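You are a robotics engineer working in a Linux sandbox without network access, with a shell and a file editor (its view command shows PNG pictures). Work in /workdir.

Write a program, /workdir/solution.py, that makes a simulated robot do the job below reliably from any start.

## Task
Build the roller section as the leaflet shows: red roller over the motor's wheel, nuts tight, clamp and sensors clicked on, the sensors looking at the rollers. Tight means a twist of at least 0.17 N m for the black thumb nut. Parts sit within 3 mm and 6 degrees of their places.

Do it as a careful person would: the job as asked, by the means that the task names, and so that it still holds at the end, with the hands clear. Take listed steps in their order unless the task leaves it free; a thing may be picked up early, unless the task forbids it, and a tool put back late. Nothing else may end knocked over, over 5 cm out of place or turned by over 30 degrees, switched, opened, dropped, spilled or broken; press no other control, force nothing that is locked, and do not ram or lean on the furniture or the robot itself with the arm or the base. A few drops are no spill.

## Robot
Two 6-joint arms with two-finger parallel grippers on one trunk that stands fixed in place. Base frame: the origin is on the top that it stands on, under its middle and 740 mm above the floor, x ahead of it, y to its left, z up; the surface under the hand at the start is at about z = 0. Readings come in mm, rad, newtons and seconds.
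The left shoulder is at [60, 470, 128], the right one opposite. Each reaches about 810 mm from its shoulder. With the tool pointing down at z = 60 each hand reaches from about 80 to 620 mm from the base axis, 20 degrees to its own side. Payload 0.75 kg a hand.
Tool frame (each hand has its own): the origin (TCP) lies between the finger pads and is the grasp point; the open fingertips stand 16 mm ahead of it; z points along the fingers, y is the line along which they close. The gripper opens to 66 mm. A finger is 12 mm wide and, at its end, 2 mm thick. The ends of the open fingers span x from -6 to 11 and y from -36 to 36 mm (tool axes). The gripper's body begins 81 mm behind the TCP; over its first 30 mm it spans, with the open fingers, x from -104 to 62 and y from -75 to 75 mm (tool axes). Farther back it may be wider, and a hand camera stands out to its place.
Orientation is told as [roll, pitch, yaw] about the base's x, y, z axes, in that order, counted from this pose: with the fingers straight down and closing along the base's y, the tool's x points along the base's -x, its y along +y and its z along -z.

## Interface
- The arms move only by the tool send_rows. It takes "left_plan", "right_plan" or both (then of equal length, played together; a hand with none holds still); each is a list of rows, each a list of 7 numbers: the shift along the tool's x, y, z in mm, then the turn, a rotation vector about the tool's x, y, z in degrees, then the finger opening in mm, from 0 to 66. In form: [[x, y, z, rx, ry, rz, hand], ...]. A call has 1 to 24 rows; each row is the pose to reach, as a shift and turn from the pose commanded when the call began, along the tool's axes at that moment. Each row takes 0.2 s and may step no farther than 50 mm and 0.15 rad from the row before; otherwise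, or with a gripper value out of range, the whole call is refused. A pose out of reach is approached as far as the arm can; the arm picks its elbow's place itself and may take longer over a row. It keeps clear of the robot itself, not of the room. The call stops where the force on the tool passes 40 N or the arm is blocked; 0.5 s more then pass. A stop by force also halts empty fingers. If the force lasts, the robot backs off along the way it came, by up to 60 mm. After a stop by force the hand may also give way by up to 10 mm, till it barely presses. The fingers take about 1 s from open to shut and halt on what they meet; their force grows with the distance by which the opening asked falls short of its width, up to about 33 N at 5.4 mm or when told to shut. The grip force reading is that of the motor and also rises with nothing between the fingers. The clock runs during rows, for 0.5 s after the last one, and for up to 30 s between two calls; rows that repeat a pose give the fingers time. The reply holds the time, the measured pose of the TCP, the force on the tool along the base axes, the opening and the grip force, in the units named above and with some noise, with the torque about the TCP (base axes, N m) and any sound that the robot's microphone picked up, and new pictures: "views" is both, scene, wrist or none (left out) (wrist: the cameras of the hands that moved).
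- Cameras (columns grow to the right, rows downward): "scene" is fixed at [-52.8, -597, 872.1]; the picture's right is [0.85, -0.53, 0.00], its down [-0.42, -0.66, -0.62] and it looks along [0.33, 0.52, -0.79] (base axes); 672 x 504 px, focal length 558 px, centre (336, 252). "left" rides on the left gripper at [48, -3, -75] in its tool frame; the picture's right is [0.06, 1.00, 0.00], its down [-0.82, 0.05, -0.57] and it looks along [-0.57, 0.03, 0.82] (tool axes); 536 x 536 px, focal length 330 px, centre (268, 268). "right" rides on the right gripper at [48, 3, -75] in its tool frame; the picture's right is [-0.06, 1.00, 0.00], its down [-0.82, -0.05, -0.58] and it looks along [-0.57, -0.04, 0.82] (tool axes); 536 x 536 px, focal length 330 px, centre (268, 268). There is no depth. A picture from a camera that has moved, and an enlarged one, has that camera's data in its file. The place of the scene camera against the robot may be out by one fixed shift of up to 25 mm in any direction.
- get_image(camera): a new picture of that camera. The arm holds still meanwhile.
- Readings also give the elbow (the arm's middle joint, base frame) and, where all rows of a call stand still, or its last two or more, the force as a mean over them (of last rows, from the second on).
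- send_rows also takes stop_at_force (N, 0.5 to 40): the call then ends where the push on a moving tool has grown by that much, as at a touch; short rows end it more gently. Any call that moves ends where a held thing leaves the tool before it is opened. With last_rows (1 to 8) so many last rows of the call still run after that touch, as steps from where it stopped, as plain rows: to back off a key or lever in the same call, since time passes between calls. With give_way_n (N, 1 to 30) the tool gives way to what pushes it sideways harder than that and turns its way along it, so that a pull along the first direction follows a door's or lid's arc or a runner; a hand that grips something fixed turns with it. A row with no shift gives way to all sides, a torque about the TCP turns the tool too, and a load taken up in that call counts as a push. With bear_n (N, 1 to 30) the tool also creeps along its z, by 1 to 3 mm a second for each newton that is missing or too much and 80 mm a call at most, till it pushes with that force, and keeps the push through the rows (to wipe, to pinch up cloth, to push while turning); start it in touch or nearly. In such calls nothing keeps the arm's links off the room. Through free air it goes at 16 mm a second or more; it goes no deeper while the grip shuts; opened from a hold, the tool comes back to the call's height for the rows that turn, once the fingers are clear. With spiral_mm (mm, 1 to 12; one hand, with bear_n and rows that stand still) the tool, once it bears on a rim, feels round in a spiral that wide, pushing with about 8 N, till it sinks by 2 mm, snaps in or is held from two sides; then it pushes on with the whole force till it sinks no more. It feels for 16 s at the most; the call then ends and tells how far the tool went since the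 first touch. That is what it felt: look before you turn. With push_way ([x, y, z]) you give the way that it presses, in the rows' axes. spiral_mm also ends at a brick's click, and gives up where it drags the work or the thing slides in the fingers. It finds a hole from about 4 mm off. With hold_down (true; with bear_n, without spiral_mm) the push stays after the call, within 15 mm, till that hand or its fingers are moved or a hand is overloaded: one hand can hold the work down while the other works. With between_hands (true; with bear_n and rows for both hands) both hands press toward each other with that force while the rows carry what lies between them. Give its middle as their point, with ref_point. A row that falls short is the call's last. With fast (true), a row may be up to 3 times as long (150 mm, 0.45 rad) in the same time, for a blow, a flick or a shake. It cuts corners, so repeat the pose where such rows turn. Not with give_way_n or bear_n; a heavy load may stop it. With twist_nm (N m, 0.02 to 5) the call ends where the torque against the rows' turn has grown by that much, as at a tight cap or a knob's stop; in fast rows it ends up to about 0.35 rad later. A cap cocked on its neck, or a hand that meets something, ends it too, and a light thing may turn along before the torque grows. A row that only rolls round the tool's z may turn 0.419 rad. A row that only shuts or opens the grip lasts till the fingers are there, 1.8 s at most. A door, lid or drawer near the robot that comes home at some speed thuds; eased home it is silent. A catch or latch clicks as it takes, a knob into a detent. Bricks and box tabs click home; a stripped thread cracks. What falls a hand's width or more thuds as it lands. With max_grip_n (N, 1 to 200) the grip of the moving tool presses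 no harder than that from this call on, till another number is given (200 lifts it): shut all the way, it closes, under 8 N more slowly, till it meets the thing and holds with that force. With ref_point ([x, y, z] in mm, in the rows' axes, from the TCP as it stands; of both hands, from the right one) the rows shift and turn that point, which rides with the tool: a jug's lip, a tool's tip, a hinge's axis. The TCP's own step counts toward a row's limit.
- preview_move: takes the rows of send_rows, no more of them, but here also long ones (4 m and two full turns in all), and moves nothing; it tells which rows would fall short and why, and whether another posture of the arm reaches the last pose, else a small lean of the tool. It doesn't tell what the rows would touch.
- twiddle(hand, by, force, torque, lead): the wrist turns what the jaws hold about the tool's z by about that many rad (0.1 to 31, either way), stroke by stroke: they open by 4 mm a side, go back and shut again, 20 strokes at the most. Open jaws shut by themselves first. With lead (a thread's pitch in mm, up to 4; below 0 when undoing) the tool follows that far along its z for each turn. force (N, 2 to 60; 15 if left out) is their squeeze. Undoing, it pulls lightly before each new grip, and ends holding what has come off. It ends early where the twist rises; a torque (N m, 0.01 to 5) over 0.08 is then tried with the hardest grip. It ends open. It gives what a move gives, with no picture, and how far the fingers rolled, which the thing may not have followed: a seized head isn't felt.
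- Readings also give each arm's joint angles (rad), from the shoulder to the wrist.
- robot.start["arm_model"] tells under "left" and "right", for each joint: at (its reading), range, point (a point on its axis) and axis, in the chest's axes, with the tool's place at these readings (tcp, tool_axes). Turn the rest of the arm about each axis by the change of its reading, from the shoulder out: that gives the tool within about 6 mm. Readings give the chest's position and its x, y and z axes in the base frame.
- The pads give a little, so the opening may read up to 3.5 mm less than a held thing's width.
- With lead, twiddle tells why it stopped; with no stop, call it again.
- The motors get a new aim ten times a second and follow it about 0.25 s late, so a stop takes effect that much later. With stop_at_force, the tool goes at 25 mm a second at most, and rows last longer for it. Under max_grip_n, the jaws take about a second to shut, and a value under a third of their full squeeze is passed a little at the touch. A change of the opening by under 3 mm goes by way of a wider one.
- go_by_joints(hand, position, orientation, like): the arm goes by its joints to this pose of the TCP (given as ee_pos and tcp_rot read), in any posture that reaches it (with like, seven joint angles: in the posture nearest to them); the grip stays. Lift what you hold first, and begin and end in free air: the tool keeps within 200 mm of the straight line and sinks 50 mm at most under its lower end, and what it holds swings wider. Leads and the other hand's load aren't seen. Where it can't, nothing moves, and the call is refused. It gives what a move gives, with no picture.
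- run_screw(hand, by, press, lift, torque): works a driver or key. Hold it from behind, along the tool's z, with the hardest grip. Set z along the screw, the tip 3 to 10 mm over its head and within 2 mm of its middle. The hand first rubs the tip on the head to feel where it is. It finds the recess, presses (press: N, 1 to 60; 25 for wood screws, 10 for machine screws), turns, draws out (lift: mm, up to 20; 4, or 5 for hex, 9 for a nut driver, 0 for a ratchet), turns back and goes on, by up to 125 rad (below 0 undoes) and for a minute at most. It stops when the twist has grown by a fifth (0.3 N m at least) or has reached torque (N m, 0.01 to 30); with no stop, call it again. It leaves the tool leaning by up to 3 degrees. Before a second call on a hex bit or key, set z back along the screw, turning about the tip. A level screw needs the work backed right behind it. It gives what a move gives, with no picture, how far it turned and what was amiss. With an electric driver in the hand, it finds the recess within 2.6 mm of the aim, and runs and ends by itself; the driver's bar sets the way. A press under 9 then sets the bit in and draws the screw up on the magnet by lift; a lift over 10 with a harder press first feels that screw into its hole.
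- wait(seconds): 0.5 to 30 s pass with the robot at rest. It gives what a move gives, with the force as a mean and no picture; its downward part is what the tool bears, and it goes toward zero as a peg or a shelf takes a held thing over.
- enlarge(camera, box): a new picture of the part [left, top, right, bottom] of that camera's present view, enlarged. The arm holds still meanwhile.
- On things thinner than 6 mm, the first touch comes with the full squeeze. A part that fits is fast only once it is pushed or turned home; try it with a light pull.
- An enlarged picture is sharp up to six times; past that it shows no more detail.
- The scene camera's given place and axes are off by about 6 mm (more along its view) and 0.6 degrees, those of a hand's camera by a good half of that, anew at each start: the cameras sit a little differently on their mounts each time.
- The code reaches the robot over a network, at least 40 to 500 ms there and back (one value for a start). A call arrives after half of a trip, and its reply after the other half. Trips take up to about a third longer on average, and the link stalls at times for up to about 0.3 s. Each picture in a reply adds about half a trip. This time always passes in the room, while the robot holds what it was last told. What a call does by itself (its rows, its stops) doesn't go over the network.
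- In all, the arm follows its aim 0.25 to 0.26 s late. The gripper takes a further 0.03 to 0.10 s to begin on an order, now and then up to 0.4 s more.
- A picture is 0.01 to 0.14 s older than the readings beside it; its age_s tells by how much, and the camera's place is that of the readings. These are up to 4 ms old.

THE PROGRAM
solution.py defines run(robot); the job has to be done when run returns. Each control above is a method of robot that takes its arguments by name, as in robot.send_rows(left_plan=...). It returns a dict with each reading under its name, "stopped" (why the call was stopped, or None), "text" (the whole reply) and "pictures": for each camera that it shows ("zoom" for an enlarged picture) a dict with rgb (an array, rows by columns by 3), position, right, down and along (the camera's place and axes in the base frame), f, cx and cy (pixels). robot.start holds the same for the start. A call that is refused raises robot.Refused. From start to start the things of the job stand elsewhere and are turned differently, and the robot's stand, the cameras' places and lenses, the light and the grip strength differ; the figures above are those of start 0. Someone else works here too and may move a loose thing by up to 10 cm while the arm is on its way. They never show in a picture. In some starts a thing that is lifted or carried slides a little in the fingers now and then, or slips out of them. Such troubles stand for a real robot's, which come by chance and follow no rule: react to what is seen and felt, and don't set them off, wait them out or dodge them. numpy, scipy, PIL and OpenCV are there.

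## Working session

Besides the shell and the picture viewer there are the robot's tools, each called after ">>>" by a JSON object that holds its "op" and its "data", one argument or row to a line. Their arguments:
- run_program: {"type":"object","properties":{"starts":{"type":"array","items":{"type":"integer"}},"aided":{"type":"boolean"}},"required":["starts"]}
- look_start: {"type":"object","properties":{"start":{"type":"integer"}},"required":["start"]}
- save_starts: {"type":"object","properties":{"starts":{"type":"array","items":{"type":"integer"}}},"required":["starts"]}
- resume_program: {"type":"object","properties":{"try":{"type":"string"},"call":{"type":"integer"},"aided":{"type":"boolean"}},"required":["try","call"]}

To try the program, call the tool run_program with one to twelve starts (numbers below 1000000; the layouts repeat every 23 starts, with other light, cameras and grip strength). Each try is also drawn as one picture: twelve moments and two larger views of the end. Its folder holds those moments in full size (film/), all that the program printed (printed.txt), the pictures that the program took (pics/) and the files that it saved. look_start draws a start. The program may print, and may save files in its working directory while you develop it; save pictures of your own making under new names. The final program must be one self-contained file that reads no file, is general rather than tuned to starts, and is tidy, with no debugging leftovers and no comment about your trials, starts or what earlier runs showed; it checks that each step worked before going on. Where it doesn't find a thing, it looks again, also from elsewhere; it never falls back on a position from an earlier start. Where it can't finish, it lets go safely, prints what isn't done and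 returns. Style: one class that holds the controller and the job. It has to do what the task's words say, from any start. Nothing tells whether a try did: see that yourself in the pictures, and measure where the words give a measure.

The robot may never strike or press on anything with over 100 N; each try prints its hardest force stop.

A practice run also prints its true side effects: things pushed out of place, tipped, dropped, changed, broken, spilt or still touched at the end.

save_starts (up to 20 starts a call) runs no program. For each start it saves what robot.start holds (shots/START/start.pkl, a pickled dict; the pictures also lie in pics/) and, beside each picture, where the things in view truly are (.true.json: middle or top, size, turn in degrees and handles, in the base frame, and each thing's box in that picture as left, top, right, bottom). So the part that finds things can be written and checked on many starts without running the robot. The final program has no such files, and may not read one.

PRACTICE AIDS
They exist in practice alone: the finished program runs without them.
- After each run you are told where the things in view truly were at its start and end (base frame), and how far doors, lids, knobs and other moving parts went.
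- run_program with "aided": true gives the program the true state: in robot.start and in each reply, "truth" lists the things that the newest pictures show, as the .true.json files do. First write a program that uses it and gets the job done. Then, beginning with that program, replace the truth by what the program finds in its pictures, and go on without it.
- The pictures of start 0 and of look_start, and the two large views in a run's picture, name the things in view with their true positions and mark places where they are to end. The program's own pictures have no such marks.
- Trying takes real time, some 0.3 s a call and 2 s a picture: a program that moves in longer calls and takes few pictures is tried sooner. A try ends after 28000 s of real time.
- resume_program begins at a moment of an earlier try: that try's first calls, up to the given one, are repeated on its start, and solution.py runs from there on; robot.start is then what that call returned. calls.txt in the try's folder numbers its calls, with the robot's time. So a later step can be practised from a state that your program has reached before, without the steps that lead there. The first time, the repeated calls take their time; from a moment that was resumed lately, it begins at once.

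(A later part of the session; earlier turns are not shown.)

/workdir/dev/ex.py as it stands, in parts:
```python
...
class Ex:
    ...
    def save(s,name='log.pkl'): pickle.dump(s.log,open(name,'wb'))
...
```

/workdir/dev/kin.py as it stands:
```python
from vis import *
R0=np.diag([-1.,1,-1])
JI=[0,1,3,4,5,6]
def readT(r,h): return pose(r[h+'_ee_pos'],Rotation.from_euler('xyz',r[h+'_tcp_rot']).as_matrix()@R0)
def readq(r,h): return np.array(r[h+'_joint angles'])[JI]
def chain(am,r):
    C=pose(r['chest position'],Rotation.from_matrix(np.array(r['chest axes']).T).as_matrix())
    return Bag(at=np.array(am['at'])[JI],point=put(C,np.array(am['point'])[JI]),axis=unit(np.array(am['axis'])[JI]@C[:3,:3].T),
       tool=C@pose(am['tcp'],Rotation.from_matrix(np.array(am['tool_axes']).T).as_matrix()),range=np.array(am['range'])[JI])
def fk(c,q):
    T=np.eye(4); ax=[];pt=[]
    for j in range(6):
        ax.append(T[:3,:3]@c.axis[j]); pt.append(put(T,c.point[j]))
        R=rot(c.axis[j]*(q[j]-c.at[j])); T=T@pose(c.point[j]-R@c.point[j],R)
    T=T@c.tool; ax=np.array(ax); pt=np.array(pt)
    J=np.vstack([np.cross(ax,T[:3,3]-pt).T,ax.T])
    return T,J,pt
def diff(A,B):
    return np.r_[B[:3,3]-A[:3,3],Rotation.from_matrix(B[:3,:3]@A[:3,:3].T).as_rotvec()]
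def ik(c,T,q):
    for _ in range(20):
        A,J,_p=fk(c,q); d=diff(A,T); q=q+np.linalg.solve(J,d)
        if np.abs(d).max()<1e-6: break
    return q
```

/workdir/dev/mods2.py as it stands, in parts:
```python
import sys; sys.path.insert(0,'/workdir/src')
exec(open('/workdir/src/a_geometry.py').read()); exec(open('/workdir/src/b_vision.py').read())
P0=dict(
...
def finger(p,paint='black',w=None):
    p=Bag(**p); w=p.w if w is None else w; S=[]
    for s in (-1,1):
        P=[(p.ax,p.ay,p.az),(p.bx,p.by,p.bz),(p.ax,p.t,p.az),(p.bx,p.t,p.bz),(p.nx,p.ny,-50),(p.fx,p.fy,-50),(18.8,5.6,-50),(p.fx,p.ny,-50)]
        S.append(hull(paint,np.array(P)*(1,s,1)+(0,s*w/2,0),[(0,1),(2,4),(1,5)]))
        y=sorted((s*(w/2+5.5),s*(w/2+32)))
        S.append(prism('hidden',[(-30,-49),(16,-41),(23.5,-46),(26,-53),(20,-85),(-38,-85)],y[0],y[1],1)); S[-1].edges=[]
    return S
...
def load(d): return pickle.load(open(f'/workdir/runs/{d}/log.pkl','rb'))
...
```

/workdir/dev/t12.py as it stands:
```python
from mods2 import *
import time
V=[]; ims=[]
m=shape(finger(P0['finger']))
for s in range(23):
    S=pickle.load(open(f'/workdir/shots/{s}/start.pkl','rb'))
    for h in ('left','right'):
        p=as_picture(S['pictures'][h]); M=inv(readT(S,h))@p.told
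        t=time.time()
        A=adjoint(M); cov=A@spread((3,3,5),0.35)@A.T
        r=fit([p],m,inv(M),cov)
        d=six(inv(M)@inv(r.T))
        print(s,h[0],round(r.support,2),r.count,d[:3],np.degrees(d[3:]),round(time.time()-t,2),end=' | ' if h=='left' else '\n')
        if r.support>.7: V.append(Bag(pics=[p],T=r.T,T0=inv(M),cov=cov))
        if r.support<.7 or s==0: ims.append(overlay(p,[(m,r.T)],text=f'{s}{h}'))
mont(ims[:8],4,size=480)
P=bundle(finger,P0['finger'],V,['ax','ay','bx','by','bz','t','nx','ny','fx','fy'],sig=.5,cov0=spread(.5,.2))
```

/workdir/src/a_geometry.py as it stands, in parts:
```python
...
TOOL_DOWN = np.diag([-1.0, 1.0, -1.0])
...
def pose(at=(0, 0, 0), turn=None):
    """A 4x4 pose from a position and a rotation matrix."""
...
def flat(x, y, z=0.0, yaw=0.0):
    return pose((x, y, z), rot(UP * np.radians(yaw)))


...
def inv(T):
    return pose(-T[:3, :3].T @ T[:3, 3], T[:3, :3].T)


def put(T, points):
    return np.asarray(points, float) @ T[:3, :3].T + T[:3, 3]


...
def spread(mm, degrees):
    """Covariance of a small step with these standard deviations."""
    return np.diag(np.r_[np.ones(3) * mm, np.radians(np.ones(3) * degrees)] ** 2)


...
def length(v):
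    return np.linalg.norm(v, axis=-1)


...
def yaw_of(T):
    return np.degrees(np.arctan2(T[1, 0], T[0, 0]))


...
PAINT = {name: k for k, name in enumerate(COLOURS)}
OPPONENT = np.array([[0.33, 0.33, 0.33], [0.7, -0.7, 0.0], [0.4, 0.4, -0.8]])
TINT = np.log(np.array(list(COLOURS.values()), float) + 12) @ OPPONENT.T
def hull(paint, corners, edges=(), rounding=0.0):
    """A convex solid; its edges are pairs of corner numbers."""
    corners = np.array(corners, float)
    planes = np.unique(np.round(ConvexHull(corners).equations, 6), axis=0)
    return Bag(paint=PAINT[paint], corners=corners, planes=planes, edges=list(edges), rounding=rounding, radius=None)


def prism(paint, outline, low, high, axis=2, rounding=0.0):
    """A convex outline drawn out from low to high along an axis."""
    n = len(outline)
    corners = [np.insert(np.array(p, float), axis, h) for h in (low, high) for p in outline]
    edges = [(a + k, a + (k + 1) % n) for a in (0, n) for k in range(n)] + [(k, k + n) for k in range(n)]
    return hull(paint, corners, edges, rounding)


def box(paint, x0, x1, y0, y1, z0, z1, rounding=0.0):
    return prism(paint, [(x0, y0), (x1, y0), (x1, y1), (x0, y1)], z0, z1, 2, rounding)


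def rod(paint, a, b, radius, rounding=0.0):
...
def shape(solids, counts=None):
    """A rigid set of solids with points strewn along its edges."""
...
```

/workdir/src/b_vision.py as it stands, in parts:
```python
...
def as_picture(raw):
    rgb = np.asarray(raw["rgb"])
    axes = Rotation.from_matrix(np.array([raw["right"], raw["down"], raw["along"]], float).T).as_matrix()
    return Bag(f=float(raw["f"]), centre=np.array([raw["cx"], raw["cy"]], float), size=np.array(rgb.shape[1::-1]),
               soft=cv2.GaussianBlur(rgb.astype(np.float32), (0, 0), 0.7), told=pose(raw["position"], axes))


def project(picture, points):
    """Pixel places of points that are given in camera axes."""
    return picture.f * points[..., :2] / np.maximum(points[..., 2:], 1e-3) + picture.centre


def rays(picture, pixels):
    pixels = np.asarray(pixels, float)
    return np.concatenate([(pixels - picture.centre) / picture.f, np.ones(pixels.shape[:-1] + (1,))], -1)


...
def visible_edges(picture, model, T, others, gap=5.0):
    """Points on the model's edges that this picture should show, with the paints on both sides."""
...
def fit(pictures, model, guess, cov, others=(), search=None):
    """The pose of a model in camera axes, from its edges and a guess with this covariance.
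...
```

View /tmp/a.png

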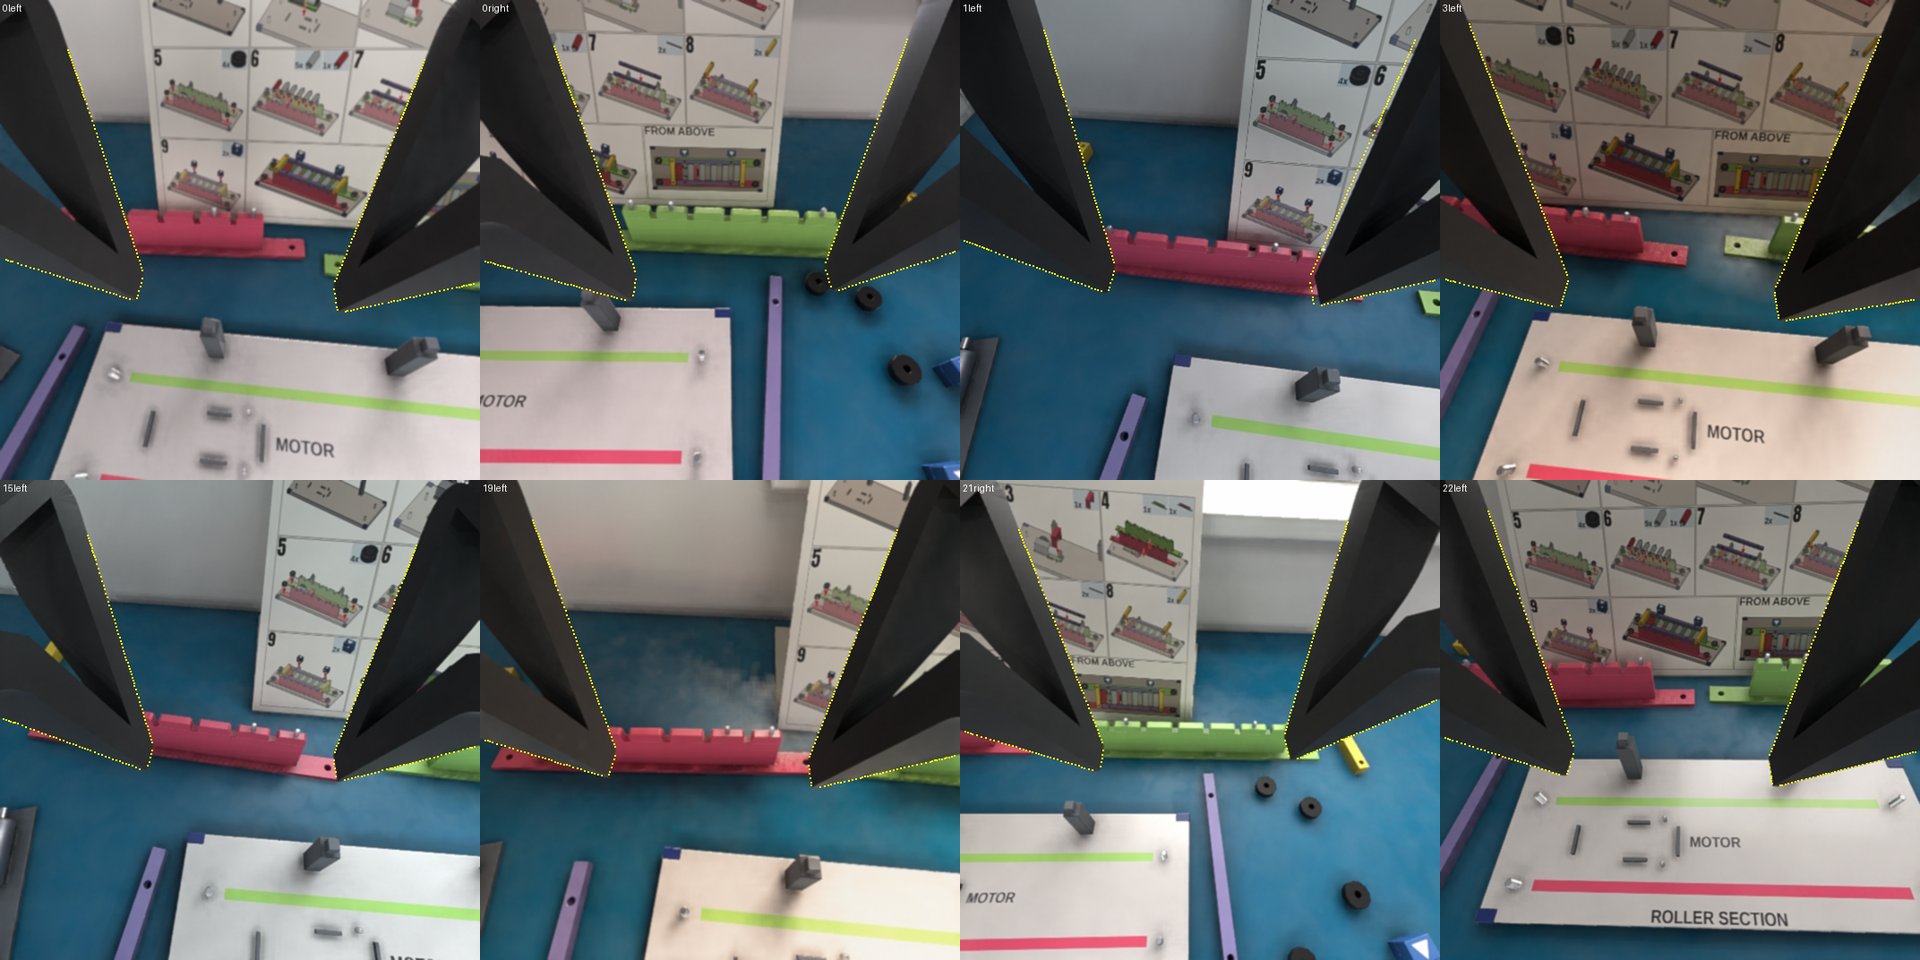

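```bash
cd /workdir/dev; python - <<'E'
import json,glob,collections
S=collections.defaultdict(collections.Counter)
for f in glob.glob('/workdir/shots/*/pics/*.true.json'):
    for t in json.load(open(f))['things']:
        S[t['name']][(tuple(t['size']),tuple(t.get('foot_top_z',())))]+=1
for k,v in S.items(): print(k,v.most_common(2))
E
sed -i "s/finger=dict(.*/finger=dict(ax=7.8,ay=0.1,az=16,bx=-2.1,by=0.1,bz=16,t=2.0,nx=22.8,ny=25.8,fx=-23.7,fy=5.6,w=66),/; s/(18.8,5.6,-50)/(21.7,5.6,-50)/; s/\[(-30,-49),(16,-41),(23.5,-46),(26,-53),(20,-85),(-38,-85)\]/[(-24,-49),(19,-41),(26.5,-46),(29,-53),(23,-85),(-35,-85)]/" mods2.py
sed -i "s/spread((3,3,5),0.35)/spread((2.4,2.4,4.5),0.22)/; s/sig=.5/sig=2/; s/^        print(s,h.*/        D.append(d)/; s/^V=\[\]/D=[];V=[]/" t12.py; cat >> t12.py <<'E'
D=np.array(D); print(D.mean(0)*np.r_[1,1,1,57,57,57],D.std(0)*np.r_[1,1,1,57,57,57])
E
OMP_NUM_THREADS=1 python t12.py; cat t5.py | head -40
```

```text
gear motor [(((84.0, 34.0, 40.0), (0.0, 40.0)), 69)]
pink side frame [(((348.0, 24.0, 69.0), (0.0, 69.0)), 69)]
green side frame [(((348.0, 24.0, 69.0), (0.0, 69.0)), 69)]
red drive roller [(((22.0, 80.0, 22.0), (4.0, 26.0)), 66)]
steel roller [(((22.0, 80.0, 22.0), (4.0, 26.0)), 339)]
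guide rail [(((210.0, 12.0, 12.0), (0.0, 12.0)), 138)]
end stop [(((14.0, 86.0, 18.0), (0.0, 18.0)), 135)]
black thumb nut [(((25.0, 25.0, 15.0), (0.0, 15.0)), 156)]
motor clamp [(((16.0, 44.0, 36.0), (0.0, 36.0)), 60)]
end sensor [(((26.0, 24.0, 28.0), (0.0, 28.0)), 3)]
4 rms 0.16 support [0.83 0.78 0.81 0.84 0.81 0.71 0.82 0.83 0.8  0.86 0.81 0.75 0.8  0.85 0.78 0.83 0.77 0.86 0.79 0.75 0.79 0.77 0.81 0.85] focal% 0.0
ax=8.03±0.48 ay=0.06±0.23 bx=-1.53±0.58 by=-0.36±0.36 bz=14.97±0.85 t=1.27±1.02 nx=22.05±0.51 ny=27.43±1.19 fx=-23.04±0.83 fy=5.14±0.43
[-0.04 -0.26  0.21 -0.09  0.    0.01] [2.31 2.22 4.39 0.15 0.16 0.19]
import os; os.environ['OMP_NUM_THREADS']='1'; os.environ['OPENBLAS_NUM_THREADS']='1'
from bundle import *
import sys
cv2.setNumThreads(1)
m=shape(plate(P0['plate']))
for d,y in [a.split(':') for a in sys.argv[1:]]:
    L=load(d); out=[]; W0=None
    for h in ('left','right'):
        W=None
        for e in L:
            if e['hand']!=h: continue
            pic=as_picture(e['pic']); C=camT(e['pic'])
            A=None
            if W is None:
                best=None
                for dy in (-20,0,20):
                  for dx in (-15,0,15):
                    Wg=flat(305+dx,float(y)+dy,13,-90)
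                    r=fit([pic],m,inv(C)@Wg,spread(10,3))
                    if best is None or r.support>best.support: best=r
                r=best; W=C@r.T
            else:
                A=adjoint(inv(W)@C)
                r=fit([pic],m,inv(C)@W,A@(spread(7,2.5) if e['tag']=='rand' or last=='rand' else spread(1,.3))@A.T)
                if r.support<.6: r=fit([pic],m,r.T,A@spread(7,2.5)@A.T)
            r=fit([pic],m,r.T,r.cov*4+spread(.5,.2))
            last=e['tag']
            if last=='step': W=C@r.T
            out.append(dict(hand=h,tag=e['tag'],read=e['read'],C=C,T=r.T,cov=r.cov,sup=r.support,cmd=e.get('cmd')))
    print(d,np.round([o['sup'] for o in out if o['tag']=='rand'],2))
    pickle.dump(out,open(f'fit_{d}.pkl','wb'))
```

```bash
cd /workdir/src; cat > ab_models.py <<'E'
# ---------------------------------------------------------------------------------------- parts
# The plate's x runs along the roller section, its y points to the sensor posts and its top is at z = 0.
# A part's axes are those of the plate when it sits in its place.
PLATE_TOP = 13.0
WALL_TOP = 60.3
SLOTS = [38.0 * k - 95.0 for k in range(6)]


def hole(x, y, z, radius):
    return rod("hole", (x, y, z - 0.1), (x, y, z + 0.02), radius)


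def plate_solids():
    solids = [box("plate", -185, 185, -60, 80, -PLATE_TOP, 0, 0.8)]
    for s, paint, edge in ((-1, "pink", -60), (1, "green", 80)):
        solids += [box(paint, -148, 148, 35 * s - 4, 35 * s + 4, -0.5, 0.03),
                   box("grey", 76 * s - 7, 76 * s + 7, 57, 71, 0, 58, 0.8),
                   box("grey", 76 * s - 4, 76 * s + 4, 60, 68, 58, 68, 0.8),
                   box("grey", 44.2 * s - 77.5, 44.2 * s - 74.5, -12, 12, 0, 5, 0.5),
                   box("grey", -77, -57, 15.2 * s - 1.5, 15.2 * s + 1.5, 0, 5, 0.5),
                   rod("steel", (-44.2, 18.1 * s, 0), (-44.2, 18.1 * s, 7.5), 1.9)]
        for e in (-1, 1):
            solids += [rod("steel", (160 * e, 35 * s, 0), (160 * e, 35 * s, 17), 2.8),
                       box("navy", 170.6 * e, 185.9 * e, edge - 8 * s, edge + 0.9 * s, -PLATE_TOP, 0.6, 0.8)]
    return solids


def motor_solids():
    return [box("green", -42, 42, -13.1, 13.1, 0, 4.5, 0.7), box("gear", -39.7, 3.5, -11.3, 11.3, 4.5, 32.7, 0.7),
            rod("steel", (3.5, 0, 17), (35.7, 0, 17), 12), rod("cap", (35.7, 0, 17), (40.7, 0, 17), 12, 1.0),
            rod("black", (-19, 14.4, 22.5), (-19, 21.5, 22.5), 16.8, 1.0),
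            rod("pink", (-19, 21.4, 22.5), (-19, 21.6, 22.5), 9)]


def clamp_solids():
    return [box("pink", -8, 8, -22, 22, 31, 35.5, 0.7)] + [box("pink", -8, 8, 14 * s, 22 * s, 0, 31, 0.7) for s in (-1, 1)]


def frame_solids(paint):
    floor = 49.3
    solids = [box(paint, -174, 174, -12, 12, 0, 5.5, 0.7), box(paint, -126, 126, -4, 4, 5.5, floor, 0.7)]
    for a, b in zip([-126] + [x + 3.5 for x in SLOTS], [x - 3.5 for x in SLOTS] + [126]):
        outline = [(a, floor), (b, floor), (b, WALL_TOP - 2), (b - 2, WALL_TOP), (a + 2, WALL_TOP), (a, WALL_TOP - 2)]
        solids.append(prism(paint, outline, -4, 4, 1, 0.7))
    solids += [rod("steel", (x, 0, WALL_TOP), (x, 0, 69), 2.5, 1.0) for x in (-116, -76, 76, 116)]
    return solids + [hole(x, 0, 5.5, 3.6) for x in (-160, 160)]


def nut_solids():
    angles = np.radians(np.arange(12) * 30 + 15)
    return [prism("black", 12.7 * np.c_[np.cos(angles), np.sin(angles)], 4.5, 15, 2, 0.3),
            rod("black", (0, 0, 0), (0, 0, 4.5), 7)]


def roller_solids(paint):
    return [rod(paint, (0, -27, 0), (0, 27, 0), 11, 1.0), rod("black", (0, -30, 0), (0, 30, 0), 5),
            rod("steel", (0, -40, 0), (0, 40, 0), 3)]


def rail_solids():
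    return [box("purple", -105, 105, -6, 6, 0, 12, 0.7)] + [hole(x, 0, 12, 3) for x in (-76, 76)]


def stop_solids():
    return [box("yellow", -7, 7, -43, 43, 0, 18, 0.7)] + [hole(0, y, 18, 3.2) for y in (-35, 35)]


def sensor_solids():
    return [box("blue", -13, 13, -9, 9, 0, 28, 0.8), prism("white", [(-8, 6), (0, -6), (8, 6)], 27.9, 28.03),
            rod("black", (-4.5, -9, 19), (-4.5, -15, 19), 2.5, 1.5), rod("steel", (4.5, -9, 19), (4.5, -15, 19), 2.5, 1.5)]


@functools.lru_cache(maxsize=16)
def fingers(opening, paint="hidden"):
    """Both fingers in the tool's axes."""
    solids = []
    for s in (-1, 1):
        corners = np.array([(7.8, 0.1, 16), (-2.1, 0.1, 16), (7.8, 2, 16), (-2.1, 2, 16),
                            (22.8, 25.8, -50), (-23.7, 5.6, -50), (21.7, 5.6, -50), (-23.7, 25.8, -50)])
        root = [(-24, -49), (19, -41), (26.5, -46), (29, -53), (23, -85), (-35, -85)]
        solids += [hull(paint, (corners + (0, opening / 2, 0)) * (1, s, 1), [(0, 1), (2, 4), (1, 5)]),
                   hull("hidden", [(x, s * (opening / 2 + y), z) for x, z in root for y in (5.5, 32)])]
    return shape(solids)


def kind(solids, paint, count, period, grip, across, width, rim, pegs=((0, 0, 0),), rest=0.0, click=False):
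    """What the job needs to know about one kind of part.

    period: the turn after which it looks the same; grip, across, width: where, along which axis and how wide
    it is gripped; rim: its height over its seat when it first touches; pegs: the points that must be in line
    then; rest: the height of its origin on the table.
    """
    return Bag(model=shape(solids), paint=PAINT[paint], count=count, period=period, grip=np.array(grip, float),
               across=across, width=width, rim=rim, pegs=np.array(pegs, float), rest=rest, click=click)


def ends(x, y):
    return (-x, -y, 0), (x, y, 0)


PLATE = kind(plate_solids(), "plate", 1, 360, (0, 0, 0), "y", 0, 0, rest=PLATE_TOP)
KINDS = {
    "pink frame": kind(frame_solids("pink"), "pink", 1, 180, (0, 0, 56), "y", 8, 17, ends(160, 0)),
    "green frame": kind(frame_solids("green"), "green", 1, 180, (0, 0, 56), "y", 8, 17, ends(160, 0)),
    "rail": kind(rail_solids(), "purple", 2, 180, (0, 0, 19), "y", 12, 8.7, ends(76, 0)),
    "stop": kind(stop_solids(), "yellow", 2, 180, (0, 0, 21), "x", 14, 8.7, ends(0, 35)),
    "red roller": kind(roller_solids("red"), "red", 1, 180, (0, 0, 10), "x", 22, 13, ends(0, 35), rest=15),
    "clamp": kind(clamp_solids(), "pink", 1, 180, (0, 0, 34), "y", 44, 8, ends(0, 18), click=True),
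    "sensor": kind(sensor_solids(), "blue", 2, 360, (0, 0, 26), "x", 26, 10, ends(8, 0), click=True),
    "motor": kind(motor_solids(), "gear", 1, 360, (13, 0, 25), "y", 24, 5, ends(25, 0)),
    "steel roller": kind(roller_solids("steel"), "steel", 5, 180, (0, 0, 10), "x", 22, 13, ends(0, 35), rest=15),
    "nut": kind(nut_solids(), "black", 4, 30, (0, 0, 22), "y", 24.5, 11.5),
}


E
cat > bb_spot.py <<'E'
def likeness(picture):
    """For each paint, how well each pixel of the halved picture matches it (0 to 1)."""
    tint = np.log(cv2.resize(picture.soft, None, fx=0.5, fy=0.5, interpolation=cv2.INTER_AREA) + 12) @ OPPONENT.T
    teal = length((tint - TINT[PAINT["mat"]])[..., 1:]) < 0.35
    if teal.mean() > 0.02:
        tint -= (np.median(tint[teal], 0) - TINT[PAINT["mat"]]) * (1, 0.4, 0.4)
    cost = np.array([(((tint - t) / (0.4, 0.13, 0.15)) ** 2).sum(2) for t in TINT], np.float32)
    return np.exp(-0.5 * (cost - np.minimum(cost.min(0), 9)) / 2)


def draw(canvas, outlines, values):
    for uv, value in zip(outlines, values):
        cv2.fillConvexPoly(canvas, cv2.convexHull(np.round(16 * np.clip(uv - 0.5, -4e3, 4e3)).astype(np.int32)), value, shift=4)
    return canvas


def on_level(picture, camera, pixel, height):
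    """The point at this height that a pixel shows."""
    ray = camera[:3, :3] @ rays(picture, pixel)
    return camera[:3, 3] + ray * (height - camera[2, 3]) / min(ray[2], -1e-3)


def uncovered(picture, scene):
    """The pixels of the halved picture that none of these things cover."""
    seen = [put(T, s.corners) for model, T in scene for s in model.solids]
    outlines = [project(picture, np.c_[c[:, :2], np.maximum(c[:, 2], 4)]) / 2 for c in seen if c[:, 2].max() > 4]
    return cv2.erode(draw(np.ones(picture.size[::-1] // 2, np.uint8), outlines, itertools.repeat(0)), np.ones((3, 3)))


def match_outline(picture, camera, free, kind, pixel, lies):
    """Of these ways to lie near a pixel, the one whose coloured outline matches best: its score and pose."""
    model, view = kind.model, inv(camera)
    middle = (model.corners.min(0) + model.corners.max(0)) / 2
    size = length(np.ptp(model.corners, axis=0)) * picture.f
    size /= put(view, on_level(picture, camera, pixel, put(lies[0], middle)[2]))[2]
    scale = min(1.0, 56 / size)
    half = int(0.6 * size * scale) + 4
    room = half + int(0.35 * size * scale) + 2
    crop = np.array([[2 * scale, 0, 0], [0, 2 * scale, 0]]) + np.outer(room - 0.5 - (pixel - 1) * scale, (0, 0, 1))
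    cut = lambda image: cv2.warpAffine(cv2.blur(image, (max(1, round(0.5 / scale)),) * 2), crop, (2 * room, 2 * room))
    maps = {p: cut((2 * picture.likeness[p] - 1) * free) for p in {s.paint for s in model.solids}}
    around = cut(picture.likeness[kind.paint] * free)
    best = -np.inf, None, None
    for lie in lies:
        centre = put(lie, middle)
        T = pose(on_level(picture, camera, pixel, centre[2]) - centre) @ lie
        solids = sorted(model.solids, key=lambda s: put(T, s.corners)[:, 2].max())
        outlines = [(project(picture, put(view @ T, s.corners)) - pixel) * scale + half for s in solids]
        drawn = draw(np.zeros((2 * half, 2 * half), np.uint8), outlines, [s.paint for s in solids])
        inside = (drawn > 0).astype(np.float32)
        ring = cv2.dilate(inside, np.ones((7, 7))) - cv2.dilate(inside, np.ones((3, 3)))
        score = sum(cv2.matchTemplate(image, (drawn == p).astype(np.float32), cv2.TM_CCORR) for p, image in maps.items())
        score = score / (inside.sum() + 1) - cv2.matchTemplate(around, ring, cv2.TM_CCORR) / (ring.sum() + 1)
        _, top, _, at = cv2.minMaxLoc(score)
        if top > best[0]:
            found = pixel + (np.array(at) - (room - half)) / scale
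            best = top, pose(on_level(picture, camera, found, centre[2]) - centre) @ lie, found
    return best


def spot(picture, camera, scene, kind, rests):
    """Rough poses of the things of this kind in a picture, the likeliest first; scene is what is known already."""
    if not hasattr(picture, "likeness"):
        picture.likeness = likeness(picture)
    free, extent = uncovered(picture, scene), np.sort(np.ptp(kind.model.corners, axis=0))
    blobs = ((picture.likeness[kind.paint] * free) > 0.55).astype(np.uint8)
    _, _, stats, centres = cv2.connectedComponentsWithStats(cv2.morphologyEx(blobs, cv2.MORPH_CLOSE, np.ones((3, 3))))
    yaw_step = min(15.0, 60 * extent[0] / extent[2] + 1)
    found = []
    for area, pixel in sorted(zip(stats[1:, 4], 2 * centres[1:] + 1), key=lambda blob: -blob[0]):
        at = on_level(picture, camera, pixel, kind.rest)
        area *= (2 * put(inv(camera), at)[2] / picture.f) ** 2
        if not (on_table(at) and 0.15 * extent[0] * extent[2] < area < 4 * extent[1] * extent[2]):
            continue
        for rest, period in rests:
            lies = [flat(0, 0, 0, yaw) @ rest for yaw in np.arange(0, period, yaw_step)]
            score, T, near = match_outline(picture, camera, free, kind, pixel, lies)
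            if score > -0.1:
                lies = [flat(0, 0, 0, k * yaw_step / 2) @ pose(rest[:3, 3], T[:3, :3]) for k in (-2, -1, 0, 1, 2)]
                found.append(match_outline(picture, camera, free, kind, near, lies)[:2])
    return sorted((hit for hit in found if hit[0] > 0.1), key=lambda hit: -hit[0])


def on_table(at):
    return 40 < at[0] < 720 and abs(at[1]) < 640


E
cat > build.py <<'E'
import sys
parts=['a_geometry.py','ab_models.py','b_vision.py','bb_spot.py','c_job.py']
import os
src=''.join(open('/workdir/src/'+p).read() for p in parts if os.path.exists('/workdir/src/'+p))
open('/workdir/dev/sol.py','w').write(src)
if len(sys.argv)>1:
    mode=sys.argv[1]
    if mode=='final': open('/workdir/solution.py','w').write(src)
    else: open('/workdir/solution.py','w').write("import os\nos.environ['OMP_NUM_THREADS']='1';os.environ['OPENBLAS_NUM_THREADS']='1'\n"+src+'\n\nDEV='+repr(sys.argv[2:])+'\n'+open('/workdir/src/hook.py').read())
E
python build.py; cd ../dev; cat > tools.py <<'E'
import os; os.environ['OMP_NUM_THREADS']='1'; os.environ['OPENBLAS_NUM_THREADS']='1'
from sol import *
import pickle,time,glob,json,sys
from PIL import Image, ImageDraw
np.set_printoptions(suppress=True,linewidth=200,precision=2)
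def overlay(pic,items,others=(),scale=1,rot=True,text=None):
    im=Image.fromarray(np.clip(pic.soft,0,255).astype(np.uint8)).resize(tuple(int(x) for x in pic.size*scale),Image.BICUBIC); d=ImageDraw.Draw(im)
    for k,(m,T) in enumerate(items):
        e=visible_edges(pic,m,T,list(others)+[it for j,it in enumerate(items) if j!=k],gap=4)
        for u,v in e.uv*scale: d.rectangle([u-.5,v-.5,u+.5,v+.5],fill=[(255,255,0),(0,255,255),(255,128,0)][k%3])
    if rot: im=im.rotate(180)
    if text: ImageDraw.Draw(im).text((3,3),text,fill=(255,255,255))
    return im
def mont(ims,cols,out='/tmp/a.png',size=None):
    if size: ims=[i.resize((size,int(size*i.height/i.width)),Image.LANCZOS) for i in ims]
    w=max(i.width for i in ims);h=max(i.height for i in ims)
    M=Image.new('RGB',(cols*w,h*((len(ims)+cols-1)//cols)))
    for k,im in enumerate(ims): M.paste(im,((k%cols)*w,(k//cols)*h))
    M.save(out)
def readT(r,h): return pose(r[h+'_ee_pos'],Rotation.from_euler('xyz',r[h+'_tcp_rot']).as_matrix()@TOOL_DOWN)
def start(s): return pickle.load(open(f'/workdir/shots/{s}/start.pkl','rb'))
E
cat > t13.py <<'E'
from tools import *
ims=[]
for s in range(23):
    S=start(s); h='left'
    p=as_picture(S['pictures'][h]); M=inv(readT(S,h))@p.told
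    sc=[(fingers(66),inv(M))]
    t=time.time(); hits=spot(p,p.told,sc,PLATE,[(flat(0,0,13),360)]); t=time.time()-t
    out=[]
    for score,T in hits[:2]:
        r=fit([p],PLATE.model,inv(p.told)@T,spread(8,3),sc); out.append((round(score,2),T[:2,3].round().tolist(),round(yaw_of(T)),round(r.support,2)))
    print(s,round(t,2),out)
E
python t13.py
```

```text
0 0.47 [(0.27, [295.0, 31.0], -93, np.float64(0.93))]
1 0.45 []
2 0.36 []
3 0.39 [(0.33, [302.0, 56.0], -93, np.float64(0.96))]
4 0.29 [(0.34, [321.0, 49.0], -86, np.float64(0.98))]
5 0.3 [(0.35, [304.0, 26.0], -86, np.float64(0.97))]
6 0.34 [(0.33, [336.0, 34.0], -86, np.float64(0.98))]
7 0.55 [(0.33, [317.0, 59.0], -93, np.float64(0.98)), (0.28, [314.0, 48.0], -93, np.float64(0.98))]
8 0.55 [(0.3, [307.0, 7.0], -93, np.float64(0.98)), (0.28, [308.0, -2.0], -93, np.float64(0.98))]
9 0.32 [(0.22, [277.0, 23.0], -86, np.float64(0.97))]
10 0.3 [(0.23, [283.0, 29.0], -93, np.float64(0.95))]
11 0.3 [(0.28, [305.0, 16.0], -86, np.float64(0.97))]
12 0.3 [(0.23, [301.0, 61.0], -93, np.float64(0.98))]
13 0.54 [(0.31, [304.0, 49.0], -93, np.float64(0.97)), (0.31, [299.0, 44.0], -93, np.float64(0.97))]
14 0.31 [(0.35, [311.0, 44.0], -93, np.float64(0.96))]
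15 0.3 [(0.12, [306.0, 56.0], -93, np.float64(0.97))]
16 0.32 [(0.39, [321.0, 41.0], -93, np.float64(0.96))]
17 0.32 [(0.18, [314.0, -3.0], -86, np.float64(0.98))]
18 0.35 [(0.25, [306.0, 68.0], -93, np.float64(0.97))]
19 0.32 [(0.12, [295.0, 55.0], -93, np.float64(0.97))]
20 0.36 [(0.19, [292.0, 30.0], -86, np.float64(0.97))]
21 0.4 [(0.29, [300.0, 48.0], -93, np.float64(0.97))]
22 0.36 [(0.35, [305.0, -15.0], -86, np.float64(0.98))]
```

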